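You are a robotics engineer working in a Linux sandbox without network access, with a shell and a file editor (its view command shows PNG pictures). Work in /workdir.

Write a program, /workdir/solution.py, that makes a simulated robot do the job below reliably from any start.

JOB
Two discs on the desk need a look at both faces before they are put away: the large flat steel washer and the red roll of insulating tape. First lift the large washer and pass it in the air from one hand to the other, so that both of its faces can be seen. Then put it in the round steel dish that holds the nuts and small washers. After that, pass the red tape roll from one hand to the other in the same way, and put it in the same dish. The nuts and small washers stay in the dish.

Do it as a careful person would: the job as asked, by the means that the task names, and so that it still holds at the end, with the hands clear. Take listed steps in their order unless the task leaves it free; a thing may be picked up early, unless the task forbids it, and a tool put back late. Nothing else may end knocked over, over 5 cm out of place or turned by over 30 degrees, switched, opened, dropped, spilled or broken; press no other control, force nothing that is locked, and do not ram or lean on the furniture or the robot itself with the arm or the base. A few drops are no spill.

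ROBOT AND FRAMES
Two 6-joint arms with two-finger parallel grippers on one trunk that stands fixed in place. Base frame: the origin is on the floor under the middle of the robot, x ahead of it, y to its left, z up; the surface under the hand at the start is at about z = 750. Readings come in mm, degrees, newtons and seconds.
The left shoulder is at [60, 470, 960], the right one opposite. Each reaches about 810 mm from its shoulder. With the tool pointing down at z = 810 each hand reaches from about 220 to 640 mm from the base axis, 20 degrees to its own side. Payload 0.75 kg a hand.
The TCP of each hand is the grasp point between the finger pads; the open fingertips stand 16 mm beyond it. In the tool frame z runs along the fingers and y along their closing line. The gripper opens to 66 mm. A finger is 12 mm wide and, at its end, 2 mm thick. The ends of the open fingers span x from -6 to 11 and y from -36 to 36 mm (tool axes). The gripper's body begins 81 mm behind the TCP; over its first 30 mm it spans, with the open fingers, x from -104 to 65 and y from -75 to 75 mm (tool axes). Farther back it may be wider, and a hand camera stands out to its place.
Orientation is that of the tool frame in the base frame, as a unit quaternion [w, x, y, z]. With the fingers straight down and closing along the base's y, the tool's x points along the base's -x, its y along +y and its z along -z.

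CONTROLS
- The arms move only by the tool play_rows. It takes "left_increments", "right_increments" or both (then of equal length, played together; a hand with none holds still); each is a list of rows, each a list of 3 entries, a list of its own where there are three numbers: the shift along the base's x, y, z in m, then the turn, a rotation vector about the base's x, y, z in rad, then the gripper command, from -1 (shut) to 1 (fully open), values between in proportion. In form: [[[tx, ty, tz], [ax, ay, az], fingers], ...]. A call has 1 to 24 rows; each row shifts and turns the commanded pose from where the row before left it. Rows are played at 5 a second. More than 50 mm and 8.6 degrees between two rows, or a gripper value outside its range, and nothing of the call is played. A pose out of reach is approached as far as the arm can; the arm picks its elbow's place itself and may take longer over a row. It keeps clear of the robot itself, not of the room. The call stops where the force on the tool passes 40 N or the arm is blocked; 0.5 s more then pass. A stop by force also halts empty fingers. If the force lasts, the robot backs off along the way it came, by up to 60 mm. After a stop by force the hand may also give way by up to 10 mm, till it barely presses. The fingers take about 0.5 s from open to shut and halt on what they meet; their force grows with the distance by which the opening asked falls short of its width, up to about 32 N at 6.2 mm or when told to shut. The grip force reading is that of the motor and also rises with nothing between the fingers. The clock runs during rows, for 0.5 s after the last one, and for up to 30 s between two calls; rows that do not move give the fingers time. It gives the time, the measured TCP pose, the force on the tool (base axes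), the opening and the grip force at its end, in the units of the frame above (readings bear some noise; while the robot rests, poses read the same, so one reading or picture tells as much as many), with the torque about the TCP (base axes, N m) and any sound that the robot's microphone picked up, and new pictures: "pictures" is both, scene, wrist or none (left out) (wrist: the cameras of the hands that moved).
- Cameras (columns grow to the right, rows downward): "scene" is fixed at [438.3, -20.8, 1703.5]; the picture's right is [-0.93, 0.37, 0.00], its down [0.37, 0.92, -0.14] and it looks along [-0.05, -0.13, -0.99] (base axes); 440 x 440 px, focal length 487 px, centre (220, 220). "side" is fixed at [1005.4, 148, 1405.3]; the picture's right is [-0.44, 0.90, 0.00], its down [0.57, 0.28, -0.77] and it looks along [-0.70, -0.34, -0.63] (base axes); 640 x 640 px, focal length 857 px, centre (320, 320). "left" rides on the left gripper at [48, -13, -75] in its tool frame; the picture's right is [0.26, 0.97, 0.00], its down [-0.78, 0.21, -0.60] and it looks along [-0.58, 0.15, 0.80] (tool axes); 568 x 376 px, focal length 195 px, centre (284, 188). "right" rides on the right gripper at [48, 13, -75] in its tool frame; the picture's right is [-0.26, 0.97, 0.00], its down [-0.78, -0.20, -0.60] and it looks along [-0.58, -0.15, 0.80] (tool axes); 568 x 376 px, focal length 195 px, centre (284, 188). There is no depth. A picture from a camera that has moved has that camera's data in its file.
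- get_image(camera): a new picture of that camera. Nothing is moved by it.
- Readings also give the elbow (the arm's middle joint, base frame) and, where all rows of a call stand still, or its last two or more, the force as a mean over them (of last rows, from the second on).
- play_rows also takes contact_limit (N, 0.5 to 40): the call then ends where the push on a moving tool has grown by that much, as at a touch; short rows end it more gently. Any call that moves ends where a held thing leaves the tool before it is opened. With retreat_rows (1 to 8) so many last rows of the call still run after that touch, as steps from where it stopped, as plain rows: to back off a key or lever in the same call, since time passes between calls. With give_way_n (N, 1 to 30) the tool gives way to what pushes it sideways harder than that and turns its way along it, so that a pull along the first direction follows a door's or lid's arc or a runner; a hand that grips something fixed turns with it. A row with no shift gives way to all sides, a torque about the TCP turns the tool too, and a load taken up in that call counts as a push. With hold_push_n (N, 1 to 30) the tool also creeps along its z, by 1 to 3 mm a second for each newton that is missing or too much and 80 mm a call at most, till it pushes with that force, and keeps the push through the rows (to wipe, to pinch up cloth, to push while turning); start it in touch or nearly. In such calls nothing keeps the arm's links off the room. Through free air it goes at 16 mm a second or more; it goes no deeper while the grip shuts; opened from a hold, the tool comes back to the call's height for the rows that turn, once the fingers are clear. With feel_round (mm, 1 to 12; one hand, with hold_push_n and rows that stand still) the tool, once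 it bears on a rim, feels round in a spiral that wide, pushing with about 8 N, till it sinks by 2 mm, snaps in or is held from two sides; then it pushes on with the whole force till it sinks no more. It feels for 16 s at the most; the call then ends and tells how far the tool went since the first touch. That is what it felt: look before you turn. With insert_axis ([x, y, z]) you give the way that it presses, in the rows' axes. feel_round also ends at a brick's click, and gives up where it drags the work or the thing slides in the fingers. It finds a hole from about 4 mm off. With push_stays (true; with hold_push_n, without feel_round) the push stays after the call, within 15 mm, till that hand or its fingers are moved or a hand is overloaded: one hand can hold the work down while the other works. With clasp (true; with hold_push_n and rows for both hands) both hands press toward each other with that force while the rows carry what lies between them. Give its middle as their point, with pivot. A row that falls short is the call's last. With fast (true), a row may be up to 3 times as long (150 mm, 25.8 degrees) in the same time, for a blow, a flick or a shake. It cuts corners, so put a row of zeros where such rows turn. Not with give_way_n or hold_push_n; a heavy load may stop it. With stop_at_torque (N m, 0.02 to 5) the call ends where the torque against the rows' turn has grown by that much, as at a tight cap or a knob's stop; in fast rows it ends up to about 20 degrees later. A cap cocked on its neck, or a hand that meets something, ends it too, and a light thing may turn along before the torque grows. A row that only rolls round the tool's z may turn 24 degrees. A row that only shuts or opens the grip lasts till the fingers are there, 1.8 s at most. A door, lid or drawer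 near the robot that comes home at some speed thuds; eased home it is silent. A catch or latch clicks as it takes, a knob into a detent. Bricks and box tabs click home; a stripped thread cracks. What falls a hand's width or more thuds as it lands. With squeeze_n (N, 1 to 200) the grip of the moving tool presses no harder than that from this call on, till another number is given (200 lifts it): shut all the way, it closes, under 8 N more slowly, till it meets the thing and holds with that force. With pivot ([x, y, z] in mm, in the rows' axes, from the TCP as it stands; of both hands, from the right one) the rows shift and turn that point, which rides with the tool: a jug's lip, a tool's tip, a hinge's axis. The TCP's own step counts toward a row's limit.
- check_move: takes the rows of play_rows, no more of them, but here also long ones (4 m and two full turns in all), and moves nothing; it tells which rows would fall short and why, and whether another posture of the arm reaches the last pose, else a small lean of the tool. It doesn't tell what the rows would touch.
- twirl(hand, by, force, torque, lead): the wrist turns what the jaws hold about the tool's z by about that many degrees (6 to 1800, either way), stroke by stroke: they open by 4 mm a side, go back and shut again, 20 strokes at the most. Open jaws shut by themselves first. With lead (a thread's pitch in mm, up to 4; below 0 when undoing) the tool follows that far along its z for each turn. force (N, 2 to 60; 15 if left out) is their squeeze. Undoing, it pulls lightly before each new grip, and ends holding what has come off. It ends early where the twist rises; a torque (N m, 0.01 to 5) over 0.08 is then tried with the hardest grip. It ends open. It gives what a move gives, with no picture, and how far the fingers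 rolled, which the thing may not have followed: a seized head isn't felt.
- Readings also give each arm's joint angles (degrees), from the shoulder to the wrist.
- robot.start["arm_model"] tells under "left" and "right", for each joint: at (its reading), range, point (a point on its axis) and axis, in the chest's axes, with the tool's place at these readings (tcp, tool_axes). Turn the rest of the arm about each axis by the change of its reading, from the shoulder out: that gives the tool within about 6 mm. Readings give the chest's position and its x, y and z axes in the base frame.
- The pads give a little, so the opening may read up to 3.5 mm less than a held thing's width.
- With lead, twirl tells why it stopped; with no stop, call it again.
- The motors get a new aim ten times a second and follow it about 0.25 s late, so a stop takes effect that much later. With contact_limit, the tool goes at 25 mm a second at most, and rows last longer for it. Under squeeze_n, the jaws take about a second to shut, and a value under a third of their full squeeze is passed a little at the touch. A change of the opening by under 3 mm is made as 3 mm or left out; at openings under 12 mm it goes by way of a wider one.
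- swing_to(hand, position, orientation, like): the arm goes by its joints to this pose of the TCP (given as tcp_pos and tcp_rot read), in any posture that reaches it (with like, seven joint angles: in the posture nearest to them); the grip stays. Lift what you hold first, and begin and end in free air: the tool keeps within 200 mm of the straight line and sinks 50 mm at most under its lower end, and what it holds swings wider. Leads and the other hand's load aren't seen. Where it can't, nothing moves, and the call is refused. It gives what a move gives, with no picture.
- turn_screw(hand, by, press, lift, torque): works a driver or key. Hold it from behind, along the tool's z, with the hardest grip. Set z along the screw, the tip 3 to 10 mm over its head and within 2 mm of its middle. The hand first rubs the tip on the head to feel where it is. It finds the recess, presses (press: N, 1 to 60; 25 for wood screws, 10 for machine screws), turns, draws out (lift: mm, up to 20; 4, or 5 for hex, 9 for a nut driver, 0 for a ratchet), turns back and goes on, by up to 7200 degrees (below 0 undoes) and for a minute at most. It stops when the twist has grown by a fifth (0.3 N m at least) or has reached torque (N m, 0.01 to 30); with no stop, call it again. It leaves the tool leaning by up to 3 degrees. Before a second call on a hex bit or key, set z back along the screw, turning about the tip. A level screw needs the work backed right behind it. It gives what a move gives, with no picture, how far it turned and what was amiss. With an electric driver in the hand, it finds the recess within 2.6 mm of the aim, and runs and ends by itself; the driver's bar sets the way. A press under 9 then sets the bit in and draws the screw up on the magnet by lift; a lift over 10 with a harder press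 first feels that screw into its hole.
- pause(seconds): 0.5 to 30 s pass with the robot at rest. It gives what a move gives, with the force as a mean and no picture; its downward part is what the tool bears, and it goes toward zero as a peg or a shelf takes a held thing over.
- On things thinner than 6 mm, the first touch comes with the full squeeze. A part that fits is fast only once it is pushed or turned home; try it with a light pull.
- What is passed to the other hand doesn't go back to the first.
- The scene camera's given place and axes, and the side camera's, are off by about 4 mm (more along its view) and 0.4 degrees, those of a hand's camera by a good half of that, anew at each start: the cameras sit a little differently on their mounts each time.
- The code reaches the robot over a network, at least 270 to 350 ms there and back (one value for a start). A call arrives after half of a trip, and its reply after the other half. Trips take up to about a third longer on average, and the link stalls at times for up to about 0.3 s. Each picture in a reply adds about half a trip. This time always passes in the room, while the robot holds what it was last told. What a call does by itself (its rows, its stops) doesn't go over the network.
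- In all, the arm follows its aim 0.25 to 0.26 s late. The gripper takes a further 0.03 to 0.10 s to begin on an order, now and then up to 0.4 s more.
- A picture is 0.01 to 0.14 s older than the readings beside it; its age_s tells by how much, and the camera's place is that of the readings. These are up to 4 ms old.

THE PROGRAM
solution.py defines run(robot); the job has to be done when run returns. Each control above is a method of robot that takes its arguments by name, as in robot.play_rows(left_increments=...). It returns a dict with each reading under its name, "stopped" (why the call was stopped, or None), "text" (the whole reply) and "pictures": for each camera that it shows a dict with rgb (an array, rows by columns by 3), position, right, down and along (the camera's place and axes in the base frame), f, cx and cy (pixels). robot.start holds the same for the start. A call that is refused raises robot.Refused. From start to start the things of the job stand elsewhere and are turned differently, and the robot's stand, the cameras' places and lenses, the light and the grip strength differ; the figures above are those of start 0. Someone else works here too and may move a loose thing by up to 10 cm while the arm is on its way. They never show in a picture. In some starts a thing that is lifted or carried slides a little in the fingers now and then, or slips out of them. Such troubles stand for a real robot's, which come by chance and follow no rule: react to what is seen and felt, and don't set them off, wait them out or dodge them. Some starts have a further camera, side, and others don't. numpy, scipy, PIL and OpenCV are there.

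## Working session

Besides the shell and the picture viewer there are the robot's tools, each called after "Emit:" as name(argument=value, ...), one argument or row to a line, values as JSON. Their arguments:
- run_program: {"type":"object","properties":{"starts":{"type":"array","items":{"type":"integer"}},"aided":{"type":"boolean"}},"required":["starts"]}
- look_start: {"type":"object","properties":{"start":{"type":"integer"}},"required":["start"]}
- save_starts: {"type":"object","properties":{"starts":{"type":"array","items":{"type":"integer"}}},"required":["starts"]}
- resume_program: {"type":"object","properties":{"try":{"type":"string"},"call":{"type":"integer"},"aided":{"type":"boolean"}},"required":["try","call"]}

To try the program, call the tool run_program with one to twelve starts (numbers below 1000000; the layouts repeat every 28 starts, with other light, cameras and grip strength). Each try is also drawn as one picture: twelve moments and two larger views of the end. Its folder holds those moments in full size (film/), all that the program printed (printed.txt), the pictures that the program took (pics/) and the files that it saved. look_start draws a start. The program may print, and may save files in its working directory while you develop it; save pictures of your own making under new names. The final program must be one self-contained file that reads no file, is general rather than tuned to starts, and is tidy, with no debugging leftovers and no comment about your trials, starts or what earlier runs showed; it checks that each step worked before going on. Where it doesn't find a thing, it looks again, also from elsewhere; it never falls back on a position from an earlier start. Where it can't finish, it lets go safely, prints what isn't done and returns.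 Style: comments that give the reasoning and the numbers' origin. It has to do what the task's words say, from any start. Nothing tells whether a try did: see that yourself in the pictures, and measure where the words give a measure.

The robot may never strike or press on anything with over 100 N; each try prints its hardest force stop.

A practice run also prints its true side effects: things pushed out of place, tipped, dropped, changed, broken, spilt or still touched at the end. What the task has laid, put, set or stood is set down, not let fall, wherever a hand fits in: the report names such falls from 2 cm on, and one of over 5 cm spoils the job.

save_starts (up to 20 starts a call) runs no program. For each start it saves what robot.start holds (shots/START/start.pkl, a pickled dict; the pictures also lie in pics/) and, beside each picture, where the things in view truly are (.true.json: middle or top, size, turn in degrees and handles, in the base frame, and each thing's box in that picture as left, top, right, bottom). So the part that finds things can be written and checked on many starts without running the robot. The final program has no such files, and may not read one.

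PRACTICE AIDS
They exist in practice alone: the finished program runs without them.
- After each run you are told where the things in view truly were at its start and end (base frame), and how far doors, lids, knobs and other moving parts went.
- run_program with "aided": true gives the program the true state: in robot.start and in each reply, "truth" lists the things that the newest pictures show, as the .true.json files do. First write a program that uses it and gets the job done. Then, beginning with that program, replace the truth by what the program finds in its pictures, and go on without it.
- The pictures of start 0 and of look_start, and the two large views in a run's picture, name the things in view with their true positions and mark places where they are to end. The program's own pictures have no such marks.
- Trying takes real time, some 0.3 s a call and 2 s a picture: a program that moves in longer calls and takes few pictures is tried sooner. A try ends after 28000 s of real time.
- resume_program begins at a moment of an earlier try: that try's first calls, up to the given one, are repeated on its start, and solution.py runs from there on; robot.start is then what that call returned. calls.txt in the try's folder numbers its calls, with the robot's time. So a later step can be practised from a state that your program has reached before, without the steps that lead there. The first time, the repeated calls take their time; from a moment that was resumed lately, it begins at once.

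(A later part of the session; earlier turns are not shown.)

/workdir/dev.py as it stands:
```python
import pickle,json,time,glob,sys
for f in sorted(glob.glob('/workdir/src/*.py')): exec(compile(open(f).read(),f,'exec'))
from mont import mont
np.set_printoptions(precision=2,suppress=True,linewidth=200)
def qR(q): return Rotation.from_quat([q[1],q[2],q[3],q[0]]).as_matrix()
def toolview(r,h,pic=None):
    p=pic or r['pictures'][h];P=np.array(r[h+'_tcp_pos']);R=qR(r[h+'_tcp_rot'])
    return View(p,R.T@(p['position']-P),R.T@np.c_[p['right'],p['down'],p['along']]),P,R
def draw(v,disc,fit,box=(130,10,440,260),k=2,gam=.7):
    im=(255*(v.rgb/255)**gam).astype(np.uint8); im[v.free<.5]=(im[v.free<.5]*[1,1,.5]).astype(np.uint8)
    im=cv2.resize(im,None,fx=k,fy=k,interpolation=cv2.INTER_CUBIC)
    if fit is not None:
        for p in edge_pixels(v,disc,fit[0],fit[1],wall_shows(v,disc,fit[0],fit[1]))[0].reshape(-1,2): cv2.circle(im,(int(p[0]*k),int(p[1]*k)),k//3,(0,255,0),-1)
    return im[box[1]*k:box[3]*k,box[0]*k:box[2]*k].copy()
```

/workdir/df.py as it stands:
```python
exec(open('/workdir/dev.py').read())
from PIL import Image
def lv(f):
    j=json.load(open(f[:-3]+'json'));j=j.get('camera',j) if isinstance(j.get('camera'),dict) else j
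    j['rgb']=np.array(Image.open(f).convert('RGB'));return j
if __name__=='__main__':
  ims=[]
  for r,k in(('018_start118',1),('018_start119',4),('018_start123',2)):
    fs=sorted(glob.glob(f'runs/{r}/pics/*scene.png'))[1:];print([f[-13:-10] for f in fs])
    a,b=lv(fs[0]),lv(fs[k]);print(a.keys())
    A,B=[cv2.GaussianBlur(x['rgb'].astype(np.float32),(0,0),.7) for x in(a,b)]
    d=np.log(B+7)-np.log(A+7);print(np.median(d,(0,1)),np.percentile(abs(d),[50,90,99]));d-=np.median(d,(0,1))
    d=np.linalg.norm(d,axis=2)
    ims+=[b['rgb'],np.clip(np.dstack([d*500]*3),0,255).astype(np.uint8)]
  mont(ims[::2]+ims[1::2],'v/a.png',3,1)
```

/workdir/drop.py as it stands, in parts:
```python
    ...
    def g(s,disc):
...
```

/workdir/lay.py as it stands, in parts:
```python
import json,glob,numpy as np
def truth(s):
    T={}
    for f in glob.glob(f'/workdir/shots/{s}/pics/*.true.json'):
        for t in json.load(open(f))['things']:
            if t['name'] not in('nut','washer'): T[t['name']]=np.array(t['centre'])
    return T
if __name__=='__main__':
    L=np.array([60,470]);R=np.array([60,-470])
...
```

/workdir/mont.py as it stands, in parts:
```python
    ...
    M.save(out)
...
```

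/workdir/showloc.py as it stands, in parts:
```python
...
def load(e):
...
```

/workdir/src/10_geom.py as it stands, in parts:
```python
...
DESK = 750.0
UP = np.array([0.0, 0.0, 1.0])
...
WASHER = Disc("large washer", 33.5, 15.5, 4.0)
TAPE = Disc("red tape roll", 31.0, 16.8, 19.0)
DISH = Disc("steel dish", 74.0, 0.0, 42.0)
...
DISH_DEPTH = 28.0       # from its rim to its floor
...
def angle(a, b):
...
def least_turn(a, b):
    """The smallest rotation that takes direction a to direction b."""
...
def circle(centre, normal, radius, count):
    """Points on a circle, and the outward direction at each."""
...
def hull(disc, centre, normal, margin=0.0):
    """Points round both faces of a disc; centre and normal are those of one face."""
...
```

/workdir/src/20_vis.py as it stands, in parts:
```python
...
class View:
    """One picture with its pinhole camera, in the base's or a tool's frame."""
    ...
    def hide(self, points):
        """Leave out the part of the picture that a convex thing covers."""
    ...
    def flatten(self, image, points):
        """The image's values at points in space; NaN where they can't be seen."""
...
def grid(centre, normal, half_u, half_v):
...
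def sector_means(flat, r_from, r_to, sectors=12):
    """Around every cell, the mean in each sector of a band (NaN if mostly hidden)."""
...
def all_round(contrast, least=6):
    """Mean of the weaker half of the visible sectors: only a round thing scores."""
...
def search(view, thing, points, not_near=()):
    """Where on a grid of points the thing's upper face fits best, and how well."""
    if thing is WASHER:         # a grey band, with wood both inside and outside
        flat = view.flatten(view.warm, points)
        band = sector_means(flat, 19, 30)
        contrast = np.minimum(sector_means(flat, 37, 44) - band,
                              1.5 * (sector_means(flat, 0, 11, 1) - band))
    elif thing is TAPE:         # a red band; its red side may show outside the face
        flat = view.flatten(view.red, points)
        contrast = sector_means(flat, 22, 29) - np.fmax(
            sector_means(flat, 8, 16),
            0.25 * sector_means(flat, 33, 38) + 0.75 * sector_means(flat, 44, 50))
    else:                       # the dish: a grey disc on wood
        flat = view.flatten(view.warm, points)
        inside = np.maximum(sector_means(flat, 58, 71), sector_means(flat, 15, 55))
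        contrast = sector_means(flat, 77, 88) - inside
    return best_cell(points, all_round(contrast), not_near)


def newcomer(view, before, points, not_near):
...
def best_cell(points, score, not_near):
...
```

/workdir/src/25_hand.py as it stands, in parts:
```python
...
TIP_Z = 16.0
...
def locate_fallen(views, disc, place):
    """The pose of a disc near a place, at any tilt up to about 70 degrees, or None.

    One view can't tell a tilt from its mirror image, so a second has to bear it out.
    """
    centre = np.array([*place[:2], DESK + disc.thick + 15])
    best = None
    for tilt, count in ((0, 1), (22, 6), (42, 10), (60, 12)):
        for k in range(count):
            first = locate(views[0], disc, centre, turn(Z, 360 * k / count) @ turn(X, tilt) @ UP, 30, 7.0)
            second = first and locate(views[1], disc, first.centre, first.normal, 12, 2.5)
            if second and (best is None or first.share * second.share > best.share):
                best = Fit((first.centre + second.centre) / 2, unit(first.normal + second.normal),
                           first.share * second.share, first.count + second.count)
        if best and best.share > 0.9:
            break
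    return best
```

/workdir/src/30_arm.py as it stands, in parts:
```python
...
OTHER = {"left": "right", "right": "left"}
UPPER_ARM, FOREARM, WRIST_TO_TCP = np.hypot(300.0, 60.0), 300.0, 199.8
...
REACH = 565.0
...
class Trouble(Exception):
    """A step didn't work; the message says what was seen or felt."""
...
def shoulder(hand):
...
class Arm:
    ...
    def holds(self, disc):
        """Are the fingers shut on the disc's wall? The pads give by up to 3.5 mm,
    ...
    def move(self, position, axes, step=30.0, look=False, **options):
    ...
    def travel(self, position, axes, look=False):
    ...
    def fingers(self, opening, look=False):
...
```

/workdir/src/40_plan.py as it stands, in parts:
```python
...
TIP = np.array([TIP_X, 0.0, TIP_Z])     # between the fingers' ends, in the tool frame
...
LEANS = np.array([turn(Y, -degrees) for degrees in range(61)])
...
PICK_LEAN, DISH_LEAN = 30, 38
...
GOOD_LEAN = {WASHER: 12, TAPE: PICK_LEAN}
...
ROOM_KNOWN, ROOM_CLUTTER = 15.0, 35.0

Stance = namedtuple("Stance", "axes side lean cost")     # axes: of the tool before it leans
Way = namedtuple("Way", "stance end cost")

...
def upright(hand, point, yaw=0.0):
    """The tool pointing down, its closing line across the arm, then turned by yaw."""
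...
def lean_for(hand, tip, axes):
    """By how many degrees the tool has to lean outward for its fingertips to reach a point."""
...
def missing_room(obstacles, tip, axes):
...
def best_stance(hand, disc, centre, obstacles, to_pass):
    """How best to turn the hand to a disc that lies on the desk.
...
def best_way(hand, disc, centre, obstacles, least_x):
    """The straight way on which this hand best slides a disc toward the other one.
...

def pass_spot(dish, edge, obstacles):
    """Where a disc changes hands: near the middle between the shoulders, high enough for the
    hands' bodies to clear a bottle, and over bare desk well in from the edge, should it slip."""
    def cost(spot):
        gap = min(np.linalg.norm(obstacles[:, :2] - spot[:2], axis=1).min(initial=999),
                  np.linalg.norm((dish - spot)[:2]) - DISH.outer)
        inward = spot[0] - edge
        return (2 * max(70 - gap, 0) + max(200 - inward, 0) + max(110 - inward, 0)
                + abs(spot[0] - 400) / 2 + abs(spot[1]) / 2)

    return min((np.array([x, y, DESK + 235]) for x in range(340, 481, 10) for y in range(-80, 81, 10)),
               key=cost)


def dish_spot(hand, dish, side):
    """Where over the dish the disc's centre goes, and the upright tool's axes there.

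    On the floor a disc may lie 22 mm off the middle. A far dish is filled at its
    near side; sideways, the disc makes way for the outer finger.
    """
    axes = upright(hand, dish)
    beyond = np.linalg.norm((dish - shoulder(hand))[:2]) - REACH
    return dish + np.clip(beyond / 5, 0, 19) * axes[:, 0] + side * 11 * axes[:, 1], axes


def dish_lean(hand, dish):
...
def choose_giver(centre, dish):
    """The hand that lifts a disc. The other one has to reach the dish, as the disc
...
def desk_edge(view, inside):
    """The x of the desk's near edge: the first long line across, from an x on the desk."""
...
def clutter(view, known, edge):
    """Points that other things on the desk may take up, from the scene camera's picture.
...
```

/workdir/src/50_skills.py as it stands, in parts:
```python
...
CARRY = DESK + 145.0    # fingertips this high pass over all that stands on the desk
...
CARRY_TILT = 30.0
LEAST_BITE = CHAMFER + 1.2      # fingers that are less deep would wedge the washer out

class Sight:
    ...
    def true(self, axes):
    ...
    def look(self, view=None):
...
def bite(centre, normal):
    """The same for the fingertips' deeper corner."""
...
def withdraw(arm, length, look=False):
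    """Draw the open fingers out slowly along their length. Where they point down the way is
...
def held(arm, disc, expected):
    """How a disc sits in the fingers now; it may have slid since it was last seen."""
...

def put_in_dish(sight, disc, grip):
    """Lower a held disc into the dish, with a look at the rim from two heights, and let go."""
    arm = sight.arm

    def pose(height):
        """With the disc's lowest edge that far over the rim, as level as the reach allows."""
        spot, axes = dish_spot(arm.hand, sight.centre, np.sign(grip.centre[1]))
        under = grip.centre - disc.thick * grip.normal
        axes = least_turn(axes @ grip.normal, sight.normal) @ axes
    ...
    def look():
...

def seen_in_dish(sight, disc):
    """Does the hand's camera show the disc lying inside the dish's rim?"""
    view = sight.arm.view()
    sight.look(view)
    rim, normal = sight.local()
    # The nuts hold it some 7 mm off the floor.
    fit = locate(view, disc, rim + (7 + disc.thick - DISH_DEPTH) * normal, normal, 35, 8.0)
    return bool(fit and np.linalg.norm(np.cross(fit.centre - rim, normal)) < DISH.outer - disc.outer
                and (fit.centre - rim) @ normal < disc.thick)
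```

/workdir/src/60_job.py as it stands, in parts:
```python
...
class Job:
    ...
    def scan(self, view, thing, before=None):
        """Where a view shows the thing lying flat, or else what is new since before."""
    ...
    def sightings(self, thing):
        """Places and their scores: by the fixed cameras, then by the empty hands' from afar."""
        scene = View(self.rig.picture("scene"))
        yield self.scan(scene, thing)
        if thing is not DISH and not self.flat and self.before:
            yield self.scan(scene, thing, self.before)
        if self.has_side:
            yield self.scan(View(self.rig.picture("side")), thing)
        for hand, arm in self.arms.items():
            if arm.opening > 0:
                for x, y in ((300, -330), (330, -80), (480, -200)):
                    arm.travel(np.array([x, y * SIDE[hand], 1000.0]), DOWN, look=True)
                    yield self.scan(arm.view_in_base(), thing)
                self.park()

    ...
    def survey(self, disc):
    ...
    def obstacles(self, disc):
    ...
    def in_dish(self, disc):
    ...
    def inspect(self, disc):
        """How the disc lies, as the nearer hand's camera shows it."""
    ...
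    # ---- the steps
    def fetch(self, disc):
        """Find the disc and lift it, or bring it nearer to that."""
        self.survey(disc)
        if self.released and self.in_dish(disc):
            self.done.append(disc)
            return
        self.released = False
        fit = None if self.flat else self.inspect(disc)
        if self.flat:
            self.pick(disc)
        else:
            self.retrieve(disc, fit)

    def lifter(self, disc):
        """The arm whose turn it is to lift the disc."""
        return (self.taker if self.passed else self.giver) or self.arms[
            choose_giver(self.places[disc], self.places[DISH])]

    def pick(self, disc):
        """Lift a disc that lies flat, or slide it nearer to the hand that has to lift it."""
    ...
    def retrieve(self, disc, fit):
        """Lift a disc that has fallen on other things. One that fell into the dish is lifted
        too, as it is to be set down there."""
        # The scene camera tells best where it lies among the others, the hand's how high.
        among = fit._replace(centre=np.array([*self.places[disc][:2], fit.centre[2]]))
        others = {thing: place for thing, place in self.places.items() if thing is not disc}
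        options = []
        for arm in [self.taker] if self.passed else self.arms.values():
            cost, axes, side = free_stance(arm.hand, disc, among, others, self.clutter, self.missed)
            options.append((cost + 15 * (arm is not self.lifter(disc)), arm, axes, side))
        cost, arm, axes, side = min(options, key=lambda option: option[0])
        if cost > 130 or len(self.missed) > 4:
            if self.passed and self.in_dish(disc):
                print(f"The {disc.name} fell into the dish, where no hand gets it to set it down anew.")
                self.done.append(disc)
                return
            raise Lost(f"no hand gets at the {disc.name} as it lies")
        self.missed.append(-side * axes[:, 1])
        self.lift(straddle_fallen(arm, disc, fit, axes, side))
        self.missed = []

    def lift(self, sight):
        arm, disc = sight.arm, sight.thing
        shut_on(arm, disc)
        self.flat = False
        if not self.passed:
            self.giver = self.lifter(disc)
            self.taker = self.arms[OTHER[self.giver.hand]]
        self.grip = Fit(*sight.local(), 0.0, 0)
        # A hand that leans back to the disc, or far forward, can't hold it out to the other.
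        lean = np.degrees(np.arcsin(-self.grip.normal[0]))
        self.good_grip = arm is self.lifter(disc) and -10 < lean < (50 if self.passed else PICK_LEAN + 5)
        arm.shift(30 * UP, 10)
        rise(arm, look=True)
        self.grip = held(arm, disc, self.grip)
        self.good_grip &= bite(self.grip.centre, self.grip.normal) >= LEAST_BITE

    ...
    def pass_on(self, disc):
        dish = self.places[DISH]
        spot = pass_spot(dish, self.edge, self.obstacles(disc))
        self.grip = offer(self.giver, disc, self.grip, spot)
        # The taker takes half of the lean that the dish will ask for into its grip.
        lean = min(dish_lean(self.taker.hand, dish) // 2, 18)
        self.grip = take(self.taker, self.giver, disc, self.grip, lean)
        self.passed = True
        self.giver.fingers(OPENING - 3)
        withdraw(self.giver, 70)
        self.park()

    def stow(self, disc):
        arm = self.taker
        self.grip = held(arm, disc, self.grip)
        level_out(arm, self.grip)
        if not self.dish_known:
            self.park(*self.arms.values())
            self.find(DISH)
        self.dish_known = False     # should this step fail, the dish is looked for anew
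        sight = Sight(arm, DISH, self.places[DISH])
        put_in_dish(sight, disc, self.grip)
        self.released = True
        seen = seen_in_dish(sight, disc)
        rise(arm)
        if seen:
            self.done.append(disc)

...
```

```bash
cd /workdir && cat > ed.py <<'E'
def sub(f,a,b):
    f='/workdir/src/'+f if '/' not in f else f
    s=open(f).read();assert s.count(a)==1,(f,a,s.count(a));open(f,'w').write(s.replace(a,b))
def between(f,a,b,new):
    f='/workdir/src/'+f;s=open(f).read();i=s.index(a);j=s.index(b,i) if b else len(s);open(f,'w').write(s[:i]+new+s[j:])
E
python3 - <<'E'
from ed import *
sub('20_vis.py','''    else:                       # the dish: a grey disc on wood
        flat = view.flatten(view.warm, points)
''','''    else:                       # the dish: a grey disc on wood, perhaps with the tape in it
        flat = view.flatten(np.where(view.red > 0.2, 0, view.warm), points)
''')
sub('25_hand.py','''            break
    return best
''' if False else '''        if best and best.share > 0.9:
            break
    return best
''','''        if best and best.share > 0.9:
            break
    return best if best and best.share > 0.62 else None    # the other disc gives up to 0.55
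''')
between('40_plan.py','def pass_spot(','def dish_spot(','''def over_dish(dish, start, end):
    """By how much a straight way comes too near the dish.

    A disc that slips out of the fingers must not fall into it from a height.
    """
    way = np.linspace(start, end, 20) - dish
    return max(BESIDE_DISH - np.linalg.norm(way[:, :2], axis=1).min(), 0)


def pass_spot(start, dish, edge, obstacles):
    """Where a disc changes hands: near the middle between the shoulders, high enough for the
    hands' bodies to clear a bottle, and over bare desk well in from the edge, should it slip."""
    def cost(spot):
        gap = np.linalg.norm(obstacles[:, :2] - spot[:2], axis=1).min()
        inward = spot[0] - edge
        return (2 * max(70 - gap, 0) + 4 * over_dish(dish, start, spot) + max(200 - inward, 0)
                + max(110 - inward, 0) + abs(spot[0] - 400) / 2 + abs(spot[1]) / 2)

    return min((np.array([x, y, DESK + 235]) for x in range(340, 481, 10) for y in range(-80, 81, 10)),
               key=cost)


def way_in(hand, start, dish, end, tip, axes, obstacles):
    """The shift from a disc's last place over the dish to the place beside it where it comes down.

    start and end are places of the disc; tip and axes are the hand's at the end.
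    """
    def cost(shift):
        gate = end + shift
        wrist = tip + shift - axes @ (TIP + WRIST_TO_TCP * Z)
        gap = np.linalg.norm(obstacles[:, :2] - gate[:2], axis=1).min()
        return (np.linalg.norm((gate - start)[:2]) / 4 + 2 * over_dish(dish, start, gate)
                + 5 * max(np.linalg.norm(wrist - shoulder(hand)) - REACH, 0) + max(50 - gap, 0)
                + 5 * max(missing_room(obstacles, tip + t * shift, axes) for t in (1, 0.7, 0.4)))

    return min(((circle(dish, UP, BESIDE_DISH, 36)[0] - end) * [1, 1, 0]), key=cost)


''')
sub('40_plan.py','''
Stance = namedtuple''','''BESIDE_DISH = 130.0     # from its centre: its radius, a disc's, and 20 mm for the errors

Stance = namedtuple''')
between('50_skills.py','def put_in_dish','def seen_in_dish','''def put_in_dish(sight, disc, grip, obstacles):
    """Bring a held disc down beside the dish, low over its rim, and set it down inside."""
    arm = sight.arm

    def pose(height):
        """With the lowest of disc and fingertips that far over the rim, as level as the
        reach allows."""
        spot, axes = dish_spot(arm.hand, sight.centre, np.sign(grip.centre[1]))
        under = grip.centre - disc.thick * grip.normal
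        axes = least_turn(axes @ grip.normal, sight.normal) @ axes
        axes = axes @ LEANS[lean_for(arm.hand, spot - 15 * UP + axes @ (TIP - under), axes)]
        dip = max(disc.outer * np.linalg.norm(np.cross(axes @ grip.normal, sight.normal)),
                  bite(under, grip.normal))
        return spot + (height + dip) * UP - sight.true(axes) @ under, axes

    start = arm.pose[0] + arm.pose[1] @ grip.centre
    position, axes = pose(OVER_RIM + 2)     # under load the hand is some 2 mm below its reading
    beside = position + way_in(arm.hand, start, sight.centre, position + axes @ grip.centre,
                               position + axes @ TIP, axes, obstacles)
    arm.travel(np.array([*beside[:2], CARRY + TIP_Z]), axes)
    for _ in range(3):
        arm.move(beside, axes, 20)
        if abs(arm.pose[0][2] - beside[2]) < 4:
            break
    arm.move(position, axes, 15, look=True)
    for _ in range(4):
        grip = held(arm, disc, grip)
        view = arm.view()
        view.hide(hull(disc, grip.centre, grip.normal, 2.0))
        sight.look(view)
        if np.linalg.norm((pose(OVER_RIM)[0] - arm.pose[0])[:2]) < 15:
            break
        arm.move(*pose(OVER_RIM), 10, look=True)
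    else:
        raise Trouble(f"the {arm.hand} hand doesn't get over the dish")
    # Aimed at the floor; the soft arm lets the disc stop on whatever lies there.
    arm.move(*pose(0), 7)
    arm.move(*pose(2 - DISH_DEPTH), 7)
    if not arm.holds(disc):
        raise Trouble(f"the {disc.name} left the {arm.hand} hand early")
    arm.fingers(disc.outer - disc.hole + 11)
    withdraw(arm, 45, look=True)


''')
sub('50_skills.py','''LEAST_BITE =''','''# Over the dish a disc keeps this little above the rim: more than the readings are off
# in height, yet a slip there is a fall of less than 50 mm.
OVER_RIM = 12.0
LEAST_BITE =''')
J='60_job.py'
between(J,'    def fetch','    def lifter','''    def fetch(self, disc):
        """Find the disc and lift it, or bring it nearer to that."""
        self.survey(disc)
        if self.released and self.in_dish(disc):
            self.done.append(disc)
            return
        self.released = False
        fit = None if self.flat else self.inspect(disc)
        if self.flat:
            self.pick(disc)
        elif self.passed and self.in_dish(disc):
            print(f"The {disc.name} has slipped into the dish; it was not set down.")
            self.done.append(disc)
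        else:
            self.retrieve(disc, fit)

''')
sub(J,'''        """Lift a disc that has fallen on other things. One that fell into the dish is lifted
        too, as it is to be set down there."""''','''        """Lift a disc that has fallen on or against other things."""''')
sub(J,'''            if self.passed and self.in_dish(disc):
                print(f"The {disc.name} fell into the dish, where no hand gets it to set it down anew.")
                self.done.append(disc)
                return
''','')
sub(J,'(50 if self.passed else PICK_LEAN + 5)','PICK_LEAN + 6')
sub(J,'pass_spot(dish, self.edge','pass_spot(self.places[disc], dish, self.edge')
sub(J,'put_in_dish(sight, disc, self.grip)','put_in_dish(sight, disc, self.grip, self.obstacles(disc))')
sub('/workdir/drop.py','pass_spot(dish,','pass_spot(job.places[disc],dish,')
E
cat > chk3.py <<'E'
exec(open('/workdir/dev.py').read())
from lay import truth
for s in range(28):
    st=pickle.load(open(f'shots/{s}/start.pkl','rb'));T=truth(s)
    pl={WASHER:T['large steel washer']+[0,0,2],TAPE:T['insulating tape']+[0,0,9.5],DISH:T['steel parts dish']+[0,0,21]};dish=pl[DISH]
    v=View(st['pictures']['scene']);pt,sc=search(v,DISH,grid(np.array([480.,0,792]),UP,320,600))
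    edge=desk_edge(v,min(p[0] for p in pl.values()));cl=clutter(v,pl,edge);o=f'{s:2d} d{np.linalg.norm(pt-dish):.0f}/{sc:.2f} e{edge:.0f}'
    for d in (WASHER,TAPE):
        ob=np.vstack([np.insert(hull(t,p,UP),3,ROOM_KNOWN,axis=1) for t,p in pl.items() if t is not d and not(t is WASHER)]+[np.insert(cl,3,ROOM_CLUTTER,axis=1)])
        c=pl[d];h=choose_giver(c,dish);S=best_stance(h,d,c,ob,True)
        for k in range(3):
            if S.lean<=GOOD_LEAN[d]: break
            w=best_way(OTHER[h],d,c,ob,edge+50)
            if w is None: break
            S2=best_stance(h,d,w.end,ob,True)
            if S2.cost>S.cost-5: break
            c=w.end;S=S2
        spot=pass_spot(c,dish,edge,ob);t=OTHER[h]
        end,A=dish_spot(t,dish,S.side);A=A@LEANS[dish_lean(t,dish)];tip=end-S.side*24.5*A[:,1]+14*UP
        sh=way_in(t,spot,dish,end,tip,A,ob);g=end+sh
        o+=' | %s %s spot %3.0f,%3.0f od %2.0f gate %3.0f,%4.0f od %2.0f mr %2.0f'%(d.name[-4:],h[0],*spot[:2],over_dish(dish,c,spot),*g[:2],over_dish(dish,spot,g),max(missing_room(ob,tip+k*sh,A) for k in(1,.7,.4)))
    print(o)
E
python3 chk3.py
```

```text
 0 d12/0.16 e288 | sher l spot 480,  0 od  0 gate 511, -54 od  0 mr  4 | roll l spot 480,  0 od  0 gate 511, -54 od  0 mr  4
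 1 d6/0.18 e284 | sher l spot 400, 80 od  0 gate 341,  15 od  3 mr  1 | roll r spot 340, 40 od 28 gate 354,  34 od  0 mr  4
 2 d6/0.09 e245 | sher r spot 440,  0 od  0 gate 436,  66 od  0 mr  1 | roll r spot 440,  0 od  0 gate 436,  66 od  0 mr  1
 3 d6/0.13 e292 | sher l spot 450,  0 od  0 gate 461,  -4 od  0 mr  4 | roll l spot 450,  0 od  0 gate 461,  -4 od  0 mr  4
 4 d6/0.14 e304 | sher l spot 480,  0 od  0 gate 544, -26 od  0 mr  5 | roll l spot 480,  0 od  0 gate 544, -26 od  0 mr  5
 5 d6/0.15 e292 | sher r spot 460,  0 od  0 gate 475,  -6 od  0 mr  6 | roll r spot 460,  0 od  0 gate 475,  -6 od  0 mr  6
 6 d8/0.11 e298 | sher l spot 450,  0 od  0 gate 464,   1 od  0 mr  4 | roll l spot 450,  0 od  0 gate 464,   1 od  0 mr  4
 7 d4/0.13 e251 | sher r spot 460,  0 od  0 gate 454,  24 od  0 mr  2 | roll r spot 450,  0 od  0 gate 454,  24 od  0 mr  2
 8 d6/0.13 e354 | sher l spot 480,  0 od  0 gate 504,   2 od  0 mr  6 | roll l spot 480,  0 od  0 gate 504,   2 od  0 mr  6
 9 d6/0.16 e346 | sher l spot 480,  0 od  0 gate 496,   9 od  0 mr  6 | roll l spot 480,  0 od  0 gate 496,   9 od  0 mr  6
10 d4/0.17 e296 | sher r spot 460, 80 od  0 gate 475,  80 od  0 mr  6 | roll r spot 460,  0 od  0 gate 475,  -8 od  0 mr  5
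11 d2/0.15 e297 | sher l spot 480,  0 od  0 gate 519,   3 od  0 mr  6 | roll l spot 480,  0 od  0 gate 519,   3 od  0 mr  6
12 d9/0.12 e239 | sher l spot 430,-80 od  0 gate 390,  29 od  8 mr  4 | roll r spot 400,-50 od  0 gate 407, -36 od  0 mr  4
13 d8/0.15 e347 | sher l spot 480,  0 od  0 gate 505,  -5 od  0 mr  5 | roll l spot 480,  0 od  0 gate 505,  -5 od  0 mr  5
14 d9/0.14 e307 | sher r spot 470, 10 od  0 gate 479,  14 od  0 mr  5 | roll r spot 470,  0 od  0 gate 479,  14 od  0 mr  5
15 d8/0.16 e299 | sher l spot 480,  0 od  0 gate 486, -56 od  0 mr  1 | roll l spot 480,  0 od  0 gate 486, -56 od  0 mr  1
16 d9/0.16 e250 | sher l spot 420,  0 od  0 gate 434, -29 od  0 mr  4 | roll r spot 420,  0 od  0 gate 434, -29 od  0 mr  6
17 d4/0.14 e248 | sher l spot 400,  0 od  0 gate 410,  -6 od  0 mr  4 | roll r spot 400,  0 od  0 gate 410,  -6 od  0 mr  6
18 d4/0.16 e244 | sher l spot 420,  0 od  0 gate 438,  11 od  0 mr  4 | roll r spot 420,  0 od  0 gate 430, -33 od  0 mr  6
19 d4/0.15 e344 | sher l spot 430, 80 od  0 gate 423,  65 od  0 mr  5 | roll r spot 430,-80 od  0 gate 423, -65 od  0 mr  5
20 d3/0.09 e242 | sher l spot 400,  0 od  0 gate 398,  31 od  0 mr  6 | roll r spot 400,  0 od  0 gate 407,  10 od  0 mr  3
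21 d5/0.19 e337 | sher l spot 480,  0 od  0 gate 522,  10 od  0 mr  6 | roll l spot 480,  0 od  0 gate 522,  10 od  0 mr  6
22 d4/0.14 e349 | sher r spot 480,  0 od  0 gate 507,  25 od  0 mr  5 | roll r spot 480,  0 od  0 gate 507,  25 od  0 mr  5
23 d6/0.16 e233 | sher l spot 400, 70 od  0 gate 399,  45 od  0 mr  4 | roll r spot 400, 70 od  0 gate 412,  64 od  0 mr  5
24 d4/0.15 e294 | sher r spot 470,  0 od  0 gate 470,  24 od  0 mr  3 | roll r spot 470,  0 od  0 gate 470,  24 od  0 mr  3
25 d6/0.12 e254 | sher r spot 440, 50 od  0 gate 456,  58 od  0 mr  4 | roll r spot 450,  0 od  0 gate 464,  14 od  0 mr  4
26 d11/0.17 e231 | sher l spot 400,-40 od  0 gate 405, -18 od  0 mr  5 | roll r spot 400,-40 od  0 gate 414, -39 od  0 mr  4
27 d10/0.14 e299 | sher r spot 480,-50 od  0 gate 465, -14 od  0 mr  3 | roll r spot 440,  0 od  0 gate 452,   5 od  0 mr  4
```

```bash
cd /workdir && cat > t3.py <<'E'
exec(open('/workdir/dev.py').read())
from df import lv
import os
def old(view,points,thr,rel=False):
    wood=np.median(view.red[view.warm>0.1])
    flat = view.flatten(np.where(view.red > thr+rel*wood, 0, view.warm), points)
    inside = np.maximum(sector_means(flat, 58, 71), sector_means(flat, 15, 55))
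    return best_cell(points,all_round(sector_means(flat, 77, 88) - inside),[])[1],wood,np.percentile(view.red,99.9)
G=grid(np.array([480.,0,792]),UP,320,600);out=[]
for s in sorted(os.listdir('shots'),key=int):
    v=View(pickle.load(open(f'shots/{s}/start.pkl','rb'))['pictures']['scene'])
    out.append((int(s),old(v,G,9)[0],old(v,G,.2)[0],*old(v,G,.08,1)))
out=np.array(out);print(out[(out[:,1:4].min(1)<.125)|(np.ptp(out[:,1:4],axis=1)>.005)]);print(out.min(0),out.max(0))
for d in sorted(glob.glob('runs/019*')):
    v=View(lv(sorted(glob.glob(d+'/pics/*scene.png'))[-1]));print(d,np.round([old(v,G,9)[0],old(v,G,.2)[0],*old(v,G,.08,1)],2))
E
python3 t3.py
```

```text
[[ 2.    0.09  0.09  0.09  0.09  0.29]
 [ 6.    0.11  0.11  0.11  0.08  0.37]
 [12.    0.12  0.12  0.12  0.1   0.38]
 [20.    0.09  0.09  0.09  0.12  0.37]
 [25.    0.12  0.12  0.12  0.08  0.36]
 [29.    0.1   0.1   0.1   0.08  0.31]
 [39.    0.12  0.12  0.12  0.09  0.29]]
[0.   0.09 0.09 0.09 0.06 0.23] [118.     0.19   0.19   0.19   0.12   0.44]
runs/019_start0 [0.15 0.15 0.15 0.08 0.11]
runs/019_start110 [0.2 0.2 0.2 0.1 0.4]
runs/019_start113 [0.09 0.13 0.13 0.1  0.37]
runs/019_start17 [0.06 0.12 0.12 0.11 0.36]
runs/019_start3 [0.12 0.12 0.12 0.09 0.12]
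runs/019_start5 [0.15 0.15 0.15 0.09 0.26]
```

```bash
cd /workdir && cat > t3.py <<'E'
exec(open('/workdir/dev.py').read())
from lay import truth
import os
R={}
for s in sorted(os.listdir('shots'),key=int):
    st=pickle.load(open(f'shots/{s}/start.pkl','rb'));T=truth(s)
    for cam in('scene','side'):
        if cam not in st['pictures']: continue
        v=View(st['pictures'][cam])
        for th,k in((WASHER,'large steel washer'),(TAPE,'insulating tape'),(DISH,'steel parts dish')):
            if k not in T: continue
            G=grid(np.array([480.,0,DESK+th.thick]),UP,320,600);c=T[k]
            p,sc=search(v,th,G);ok=np.linalg.norm((p-c)[:2])<25
            f=search(v,th,G,[c+[a,b,0] for a in(-30,0,30) for b in(-30,0,30)])[1]
            R.setdefault((cam,th.name),[]).append((int(s),sc if ok else 0,f))
for k,r in R.items():
    r=np.array(r);print(k,len(r),'true low',[(int(a),round(b,3)) for a,b,_ in r[np.argsort(r[:,1])[:6]]],'false high',np.sort(r[:,2])[-4:].round(3).tolist())
E
python3 t3.py
```

```text
('scene', 'large washer') 42 true low [(19, np.float64(0.026)), (114, np.float64(0.058)), (3, np.float64(0.1)), (13, np.float64(0.111)), (30, np.float64(0.116)), (4, np.float64(0.123))] false high [0.037, 0.046, 0.049, 0.093]
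('scene', 'red tape roll') 42 true low [(1, np.float64(0.101)), (18, np.float64(0.121)), (22, np.float64(0.167)), (34, np.float64(0.17)), (7, np.float64(0.17)), (24, np.float64(0.172))] false high [0.051, 0.052, 0.074, 0.091]
('scene', 'steel dish') 42 true low [(20, np.float64(0.089)), (2, np.float64(0.095)), (29, np.float64(0.102)), (6, np.float64(0.114)), (12, np.float64(0.116)), (39, np.float64(0.119))] false high [0.046, 0.046, 0.055, 0.059]
('side', 'large washer') 42 true low [(118, np.float64(0.106)), (9, np.float64(0.116)), (34, np.float64(0.128)), (4, np.float64(0.135)), (1, np.float64(0.151)), (16, np.float64(0.151))] false high [0.048, 0.061, 0.064, 0.072]
('side', 'red tape roll') 42 true low [(9, np.float64(0.037)), (4, np.float64(0.05)), (16, np.float64(0.054)), (36, np.float64(0.06)), (15, np.float64(0.071)), (8, np.float64(0.074))] false high [0.022, 0.025, 0.028, 0.066]
('side', 'steel dish') 42 true low [(7, np.float64(0.0)), (2, np.float64(0.127)), (30, np.float64(0.141)), (22, np.float64(0.155)), (33, np.float64(0.157)), (23, np.float64(0.158))] false high [0.076, 0.084, 0.093, 0.106]
```

```bash
cd /workdir && python3 - <<'E'
from ed import *
sub('20_vis.py','view.red > 0.2,','view.red > 0.18,')
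sub('60_job.py','''        yield self.scan(scene, thing)
''','''        place, score = self.scan(scene, thing)
        yield place, 1.3 * score    # from straight above, other things look least like it
''')
sub('40_plan.py','4 * over_dish(dish, start, spot)','1.5 * over_dish(dish, start, spot)')
between('40_plan.py','def way_in(','def dish_spot(','''def dish_gate(start, dish, edge, obstacles, pose_at):
    """The place beside the dish at which a disc comes down, from start.

    pose_at(place) gives the tool's pose with the disc there.
    """
    def cost(gate):
        position, axes = pose_at(gate)
        gap = np.linalg.norm(obstacles[:, :2] - gate[:2], axis=1).min()
        room = max(missing_room(obstacles, position + axes @ TIP + t * (dish - gate), axes)
                   for t in (0.0, 0.3, 0.6))
        return (np.linalg.norm((gate - start)[:2]) / 4 + 2 * over_dish(dish, start, gate) + 5 * room
                + max(50 - gap, 0) + max(edge + 110 - gate[0], 0) + angle(axes[:, 2], -UP))

    return min(circle(dish, UP, BESIDE_DISH, 36)[0], key=cost)


''')
between('50_skills.py','def put_in_dish','    for _ in range(4):\n        grip = held','''def put_in_dish(sight, disc, grip, edge, obstacles):
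    """Bring a held disc down beside the dish, low over its rim, and set it down inside."""
    arm = sight.arm

    def pose(height, place=None):
        """With the lowest of disc and fingertips that far over the rim, as level as the
        reach allows; over the disc's spot in the dish, unless a place is given."""
        spot, axes = dish_spot(arm.hand, sight.centre, np.sign(grip.centre[1]))
        place = spot if place is None else place
        under = grip.centre - disc.thick * grip.normal
        axes = least_turn(axes @ grip.normal, sight.normal) @ axes
        axes = axes @ LEANS[lean_for(arm.hand, place - 15 * UP + axes @ (TIP - under), axes)]
        dip = max(disc.outer * np.linalg.norm(np.cross(axes @ grip.normal, sight.normal)),
                  bite(under, grip.normal))
        return place + (height + dip) * UP - sight.true(axes) @ under, axes

    unseen = OVER_RIM + 2       # the hand truly is some 2 mm below its reading
    gate = dish_gate(arm.pose[0] + arm.pose[1] @ grip.centre, sight.centre, edge, obstacles,
                     lambda place: pose(unseen, place))
    position, axes = pose(unseen, gate)
    arm.travel(np.array([*position[:2], CARRY + TIP_Z]), axes)
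    for _ in range(3):
        arm.move(position, axes, 20)
        if abs(arm.pose[0][2] - position[2]) < 4:
            break
    arm.move(*pose(unseen), 15, look=True)
''')
sub('60_job.py','self.grip, self.obstacles(disc))\n        self.released','self.grip, self.edge, self.obstacles(disc))\n        self.released')
sub('/workdir/chk3.py','''        sh=way_in(t,spot,dish,end,tip,A,ob);g=end+sh
''','''        U=upright(t,dish)
        def pa(g):
            tp=g-S.side*24.5*U[:,1]+14*UP;B=U@LEANS[lean_for(t,tp,U)];return tp-B@TIP,B
        g=dish_gate(spot,dish,edge,ob,pa);p,A=pa(g);tip=p+A@TIP;sh=dish-g
''')
sub('/workdir/chk3.py','(1,.7,.4)','(0,.3,.6)')
E
python3 chk3.py | awk 'NR<4 || /od +[1-9]/ || /mr 1[0-9]/ || NR==20'; bash mk.sh
```

```text
 0 d12/0.16 e288 | sher l spot 480,  0 od  0 gate 489, -94 od  0 mr  1 | roll l spot 480,  0 od  0 gate 489, -94 od  0 mr  1
 1 d6/0.18 e284 | sher l spot 480, 80 od  7 gate 431,  78 od  1 mr  4 | roll r spot 400, 80 od 68 gate 410,  72 od  0 mr  1
 2 d6/0.09 e245 | sher r spot 440,  0 od  0 gate 436,  66 od  0 mr  1 | roll r spot 440,  0 od  0 gate 436,  66 od  0 mr  1
19 d4/0.15 e344 | sher l spot 430, 80 od  0 gate 436,  84 od  0 mr  6 | roll r spot 430,-80 od  0 gate 436, -84 od  0 mr  6
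27 d10/0.14 e299 | sher r spot 480,-50 od  0 gate 443,  26 od  1 mr  2 | roll r spot 440,  0 od  0 gate 437,  47 od  0 mr  1
```

Emit:
run_program(
  starts=[125,126,127,128,131,141],
)

```text
start 125: the program ran to its end; ended at 190 s after 72 calls; force stops 0; side effects: none; picture: runs/023_start125/film.png
truly, at the start (base frame, mm): large steel washer middle [447.0, 22.0, 752.0], turned -11.0 degrees; steel parts dish middle [618.0, -70.0, 771.0], turned -73.0 degrees; insulating tape middle [445.0, -267.0, 759.0], turned 76.0 degrees; blue press top middle [481.0, -385.0, 850.0], turned to 0.0 degrees (shut 0.0, open 20.0); gel bottle cap middle [481.0, -385.0, 836.0], turned 154.0 degrees; hand gel bottle middle [481.0, -385.0, 794.0], turned 154.0 degrees; washer middle [602.0, -92.0, 765.0], turned -73.0 degrees; washer middle [591.0, -58.0, 765.0], turned -73.0 degrees; nut middle [643.0, -90.0, 768.0], turned -73.0 degrees; nut middle [630.0, -40.0, 768.0], turned -63.0 degrees; nut middle [647.0, -61.0, 768.0], turned -33.0 degrees
truly, at the end (base frame, mm): large steel washer middle [594.0, -73.0, 769.0], turned -64.0 degrees; steel parts dish middle [618.0, -70.0, 771.0], turned -73.0 degrees; insulating tape middle [592.0, -77.0, 780.0], turned -109.0 degrees; blue press top middle [481.0, -385.0, 850.0], turned to 0.0 degrees (shut 0.0, open 20.0); gel bottle cap middle [481.0, -385.0, 836.0], turned 154.0 degrees; hand gel bottle middle [481.0, -385.0, 794.0], turned 154.0 degrees; parts scale tare button middle [444.0, -710.0, 769.0], slid to -0.0 (shut 0.0, open 2.0); parts scale middle [530.0, -655.0, 759.0], turned -90.0 degrees
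truly, parts that move: blue press top turns from 0 (shut) to 20 (open) degrees: 0 at the start, 0 to 0 on the way, 0 at the end; parts scale tare button slides from 0 (shut) to 2 (open) mm: -0 at the start, -0 to -0 on the way, -0 at the end
The large washer was passed and lies in the dish.
The red tape roll was passed and lies in the dish.

start 126: the program ran to its end; ended at 291 s after 118 calls; force stops 1, the hardest at 40 N; side effects: none; picture: runs/023_start126/film.png
truly, at the start (base frame, mm): large steel washer middle [481.0, 218.0, 752.0], turned -104.0 degrees; steel parts dish middle [601.0, 58.0, 771.0], turned 98.0 degrees; insulating tape middle [435.0, -80.0, 759.0], turned 1.0 degrees; blue press top middle [503.0, -293.0, 850.0], turned to 0.0 degrees (shut 0.0, open 20.0); gel bottle cap middle [503.0, -293.0, 836.0], turned 154.0 degrees; hand gel bottle middle [503.0, -293.0, 794.0], turned 154.0 degrees; nut middle [571.0, 54.0, 768.0], turned 138.0 degrees; nut middle [585.0, 30.0, 768.0], turned 108.0 degrees; nut middle [579.0, 81.0, 768.0], turned 98.0 degrees; washer middle [626.0, 41.0, 765.0], turned 98.0 degrees; washer middle [620.0, 77.0, 765.0], turned 98.0 degrees; rechargeable battery middle [587.0, 379.0, 778.0], turned 95.0 degrees; rechargeable battery middle [587.0, 415.0, 778.0], turned 58.0 degrees; rechargeable battery middle [623.0, 379.0, 778.0], turned -16.0 degrees; rechargeable battery middle [587.0, 451.0, 778.0], turned 21.0 degrees; rechargeable battery middle [623.0, 415.0, 778.0], turned -53.0 degrees
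truly, at the end (base frame, mm): large steel washer middle [576.0, 61.0, 774.0], turned -109.0 degrees; steel parts dish middle [601.0, 58.0, 771.0], turned 98.0 degrees; insulating tape middle [575.0, 61.0, 786.0], turned 11.0 degrees; parts scale tare button middle [394.0, -710.0, 769.0], slid to -0.0 (shut 0.0, open 2.0); parts scale middle [480.0, -655.0, 759.0], turned -90.0 degrees; blue press top middle [503.0, -293.0, 850.0], turned to 0.0 degrees (shut 0.0, open 20.0); gel bottle cap middle [503.0, -293.0, 836.0], turned 154.0 degrees; hand gel bottle middle [503.0, -293.0, 794.0], turned 154.0 degrees
truly, parts that move: blue press top turns from 0 (shut) to 20 (open) degrees: 0 at the start, 0 to 0 on the way, 0 at the end; parts scale tare button slides from 0 (shut) to 2 (open) mm: -0 at the start, -0 to -0 on the way, -0 at the end; test button slides from 0 (shut) to 2 (open) mm: -0 at the start, -0 to -0 on the way, -0 at the end
With the large washer: stopped in row 11 (right hand): the held thing left the tool; the commanded pose is now the measured one.
With the large washer: stopped in row 4 (left hand): the force on the tool passed its limit at 40 N (the readings are from after the stop); the commanded pose is now the measured one.
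The large washer was passed and lies in the dish.
The red tape roll was passed and lies in the dish.

start 127: the program ran to its end; ended at 228 s after 91 calls; force stops 0; side effects: none; picture: runs/023_start127/film.png
truly, at the start (base frame, mm): large steel washer middle [402.0, -12.0, 752.0], turned -99.0 degrees; steel parts dish middle [570.0, -156.0, 771.0], turned -90.0 degrees; insulating tape middle [353.0, -325.0, 759.0], turned -60.0 degrees; blue press top middle [431.0, -449.0, 850.0], turned to 0.0 degrees (shut 0.0, open 20.0); gel bottle cap middle [431.0, -449.0, 836.0], turned 154.0 degrees; hand gel bottle middle [431.0, -449.0, 794.0], turned 154.0 degrees; washer middle [548.0, -136.0, 765.0], turned -90.0 degrees; washer middle [548.0, -172.0, 765.0], turned -90.0 degrees; nut middle [590.0, -131.0, 768.0], turned -80.0 degrees; nut middle [600.0, -156.0, 768.0], turned -50.0 degrees; nut middle [588.0, -182.0, 768.0], turned -90.0 degrees; rechargeable battery middle [587.0, 329.0, 778.0], turned 95.0 degrees
truly, at the end (base frame, mm): large steel washer middle [553.0, -153.0, 769.0], turned 48.0 degrees; steel parts dish middle [570.0, -156.0, 771.0], turned -90.0 degrees; insulating tape middle [552.0, -152.0, 780.0], turned -22.0 degrees; blue press top middle [431.0, -449.0, 850.0], turned to 0.0 degrees (shut 0.0, open 20.0); gel bottle cap middle [431.0, -449.0, 836.0], turned 154.0 degrees; hand gel bottle middle [431.0, -449.0, 794.0], turned 154.0 degrees; parts scale tare button middle [394.0, -760.0, 769.0], slid to -0.0 (shut 0.0, open 2.0); parts scale middle [480.0, -705.0, 759.0], turned -90.0 degrees; rechargeable battery middle [587.0, 329.0, 778.0], turned 95.0 degrees; battery rack middle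 [605.0, 365.0, 761.0], turned -90.0 degrees
truly, parts that move: blue press top turns from 0 (shut) to 20 (open) degrees: 0 at the start, 0 to 0 on the way, 0 at the end; parts scale tare button slides from 0 (shut) to 2 (open) mm: -0 at the start, -0 to -0 on the way, -0 at the end; battery tester lid turns from 0 (shut) to 125 (open) degrees: -0 at the start, -0 to -0 on the way, -0 at the end
With the large washer: stopped in row 4 (left hand): the held thing left the tool; the commanded pose is now the measured one.
The large washer was passed and lies in the dish.
The red tape roll was passed and lies in the dish.

start 128: the program ran to its end; ended at 186 s after 74 calls; force stops 0; side effects: none; picture: runs/023_start128/film.png
truly, at the start (base frame, mm): large steel washer middle [372.0, -6.0, 752.0], turned 118.0 degrees; steel parts dish middle [564.0, -29.0, 771.0], turned -4.0 degrees; insulating tape middle [452.0, -168.0, 759.0], turned 89.0 degrees; blue press top middle [381.0, -312.0, 850.0], turned to 0.0 degrees (shut 0.0, open 20.0); gel bottle cap middle [381.0, -312.0, 836.0], turned 154.0 degrees; hand gel bottle middle [381.0, -312.0, 794.0], turned 154.0 degrees; nut middle [540.0, -7.0, 768.0], turned 6.0 degrees; nut middle [566.0, 1.0, 768.0], turned 36.0 degrees; washer middle [543.0, -50.0, 765.0], turned -4.0 degrees; nut middle [591.0, -13.0, 768.0], turned -4.0 degrees; washer middle [578.0, -52.0, 765.0], turned -4.0 degrees; video adapter middle [652.0, -436.0, 759.0], turned 0.0 degrees; monitor lead plug middle [652.0, -491.0, 758.0], turned 0.0 degrees; parts scale middle [430.0, -605.0, 759.0], turned -90.0 degrees; small usb plug middle [728.0, -183.0, 753.0], turned -58.0 degrees; audio lead middle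 [746.0, -303.0, 759.0]
truly, at the end (base frame, mm): large steel washer middle [544.0, -39.0, 771.0], turned -148.0 degrees; steel parts dish middle [564.0, -29.0, 771.0], turned -4.0 degrees; insulating tape middle [538.0, -15.0, 786.0], turned -92.0 degrees; parts scale tare button middle [344.0, -660.0, 769.0], slid to -0.0 (shut 0.0, open 2.0); parts scale middle [430.0, -605.0, 759.0], turned -90.0 degrees; blue press top middle [381.0, -312.0, 850.0], turned to 0.0 degrees (shut 0.0, open 20.0); gel bottle cap middle [381.0, -312.0, 836.0], turned 154.0 degrees; hand gel bottle middle [381.0, -312.0, 794.0], turned 154.0 degrees; motor test rig lid middle [511.0, -800.0, 807.0], turned to -0.0 degrees (shut 0.0, open 125.0); motor test rig middle [504.0, -857.0, 779.0], turned -90.0 degrees; monitor lead plug middle [652.0, -491.0, 758.0], turned 0.0 degrees; video adapter middle [652.0, -436.0, 759.0], turned 0.0 degrees
truly, parts that move: blue press top turns from 0 (shut) to 20 (open) degrees: 0 at the start, 0 to 0 on the way, 0 at the end; parts scale tare button slides from 0 (shut) to 2 (open) mm: -0 at the start, -0 to -0 on the way, -0 at the end; motor test rig lid turns from 0 (shut) to 125 (open) degrees: -0 at the start, -0 to -0 on the way, -0 at the end; battery charger lid turns from 0 (shut) to 125 (open) degrees: -0 at the start, -0 to -0 on the way, -0 at the end
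With the large washer: the right hand's camera doesn't find the steel dish.
With the large washer: the right hand's camera doesn't find the steel dish.
The large washer was passed and lies in the dish.
The red tape roll was passed and lies in the dish.

start 131: the program ran to its end; ended at 230 s after 91 calls; force stops 0; side effects: none; picture: runs/023_start131/film.png
truly, at the start (base frame, mm): large steel washer middle [374.0, 103.0, 752.0], turned 128.0 degrees; steel parts dish middle [536.0, 0.0, 771.0], turned -90.0 degrees; insulating tape middle [466.0, -191.0, 759.0], turned 130.0 degrees; blue press top middle [397.0, -293.0, 850.0], turned to 0.0 degrees (shut 0.0, open 20.0); gel bottle cap middle [397.0, -293.0, 836.0], turned 154.0 degrees; hand gel bottle middle [397.0, -293.0, 794.0], turned 154.0 degrees; washer middle [514.0, -16.0, 765.0], turned -90.0 degrees; washer middle [514.0, 20.0, 765.0], turned -90.0 degrees; nut middle [554.0, -26.0, 768.0], turned -90.0 degrees; nut middle [566.0, 0.0, 768.0], turned -50.0 degrees; nut middle [556.0, 25.0, 768.0], turned -80.0 degrees
truly, at the end (base frame, mm): large steel washer middle [514.0, -5.0, 769.0], turned -149.0 degrees; steel parts dish middle [536.0, 0.0, 771.0], turned -90.0 degrees; insulating tape middle [511.0, 9.0, 780.0], turned -139.0 degrees; blue press top middle [397.0, -293.0, 850.0], turned to 0.0 degrees (shut 0.0, open 20.0); gel bottle cap middle [397.0, -293.0, 836.0], turned 154.0 degrees; parts scale tare button middle [444.0, -710.0, 769.0], slid to -0.0 (shut 0.0, open 2.0); hand gel bottle middle [397.0, -293.0, 794.0], turned 154.0 degrees; parts scale middle [530.0, -655.0, 759.0], turned -90.0 degrees; rechargeable battery middle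 [637.0, 451.0, 778.0], turned 21.0 degrees; rechargeable battery middle [637.0, 415.0, 778.0], turned 58.0 degrees; circuit board middle [655.0, 595.0, 757.0], turned -90.0 degrees; rechargeable battery middle [637.0, 379.0, 778.0], turned 95.0 degrees; rechargeable battery middle [673.0, 451.0, 778.0], turned -90.0 degrees; battery rack middle [655.0, 415.0, 761.0], turned -90.0 degrees; rechargeable battery middle [673.0, 415.0, 778.0], turned -53.0 degrees
truly, parts that move: blue press top turns from 0 (shut) to 20 (open) degrees: 0 at the start, 0 to 0 on the way, 0 at the end; parts scale tare button slides from 0 (shut) to 2 (open) mm: -0 at the start, -0 to -0 on the way, -0 at the end
With the large washer: stopped in row 6 (left hand): the held thing left the tool; the commanded pose is now the measured one.
With the large washer: stopped in row 5 (left hand): the held thing left the tool; the commanded pose is now the measured one.
The large washer was passed and lies in the dish.
The red tape roll was passed and lies in the dish.

start 141: the program ran to its end; ended at 153 s after 60 calls; force stops 0; side effects: none; picture: runs/023_start141/film.png
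truly, at the start (base frame, mm): large steel washer middle [314.0, 50.0, 752.0], turned -90.0 degrees; steel parts dish middle [454.0, -50.0, 771.0], turned -90.0 degrees; insulating tape middle [378.0, -255.0, 759.0], turned -115.0 degrees; washer middle [432.0, -30.0, 765.0], turned -90.0 degrees; blue press top middle [315.0, -343.0, 850.0], turned to 0.0 degrees (shut 0.0, open 20.0); nut middle [474.0, -25.0, 768.0], turned -80.0 degrees; gel bottle cap middle [315.0, -343.0, 836.0], turned 154.0 degrees; washer middle [432.0, -66.0, 765.0], turned -90.0 degrees; nut middle [484.0, -50.0, 768.0], turned -50.0 degrees; nut middle [472.0, -76.0, 768.0], turned -90.0 degrees; hand gel bottle middle [315.0, -343.0, 794.0], turned 154.0 degrees; rechargeable battery middle [587.0, 329.0, 778.0], turned 95.0 degrees; rechargeable battery middle [587.0, 365.0, 778.0], turned 58.0 degrees; rechargeable battery middle [623.0, 329.0, 778.0], turned -16.0 degrees; battery rack middle [605.0, 365.0, 761.0], turned -90.0 degrees; rechargeable battery middle [623.0, 365.0, 778.0], turned -53.0 degrees
truly, at the end (base frame, mm): large steel washer middle [444.0, -39.0, 771.0], turned 81.0 degrees; steel parts dish middle [454.0, -50.0, 771.0], turned -90.0 degrees; insulating tape middle [429.0, -39.0, 781.0], turned 41.0 degrees; blue press top middle [315.0, -343.0, 850.0], turned to 0.0 degrees (shut 0.0, open 20.0); gel bottle cap middle [315.0, -343.0, 836.0], turned 154.0 degrees; hand gel bottle middle [315.0, -343.0, 794.0], turned 154.0 degrees; parts scale tare button middle [394.0, -760.0, 769.0], slid to -0.0 (shut 0.0, open 2.0); parts scale middle [480.0, -705.0, 759.0], turned -90.0 degrees; circuit board middle [605.0, 545.0, 757.0], turned -90.0 degrees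; rechargeable battery middle [587.0, 401.0, 778.0], turned 21.0 degrees; rechargeable battery middle [587.0, 365.0, 778.0], turned 58.0 degrees; rechargeable battery middle [623.0, 401.0, 778.0], turned -90.0 degrees; rechargeable battery middle [587.0, 329.0, 778.0], turned 95.0 degrees; battery rack middle [605.0, 365.0, 761.0], turned -90.0 degrees; rechargeable battery middle [623.0, 365.0, 778.0], turned -53.0 degrees; rechargeable battery middle [623.0, 329.0, 778.0], turned -16.0 degrees
truly, parts that move: blue press top turns from 0 (shut) to 20 (open) degrees: 0 at the start, 0 to 0 on the way, 0 at the end; parts scale tare button slides from 0 (shut) to 2 (open) mm: -0 at the start, -0 to -0 on the way, -0 at the end; battery tester lid turns from 0 (shut) to 125 (open) degrees: -0 at the start, -0 to -0 on the way, -0 at the end
The large washer was passed and lies in the dish.
The red tape roll was passed and lies in the dish.
```

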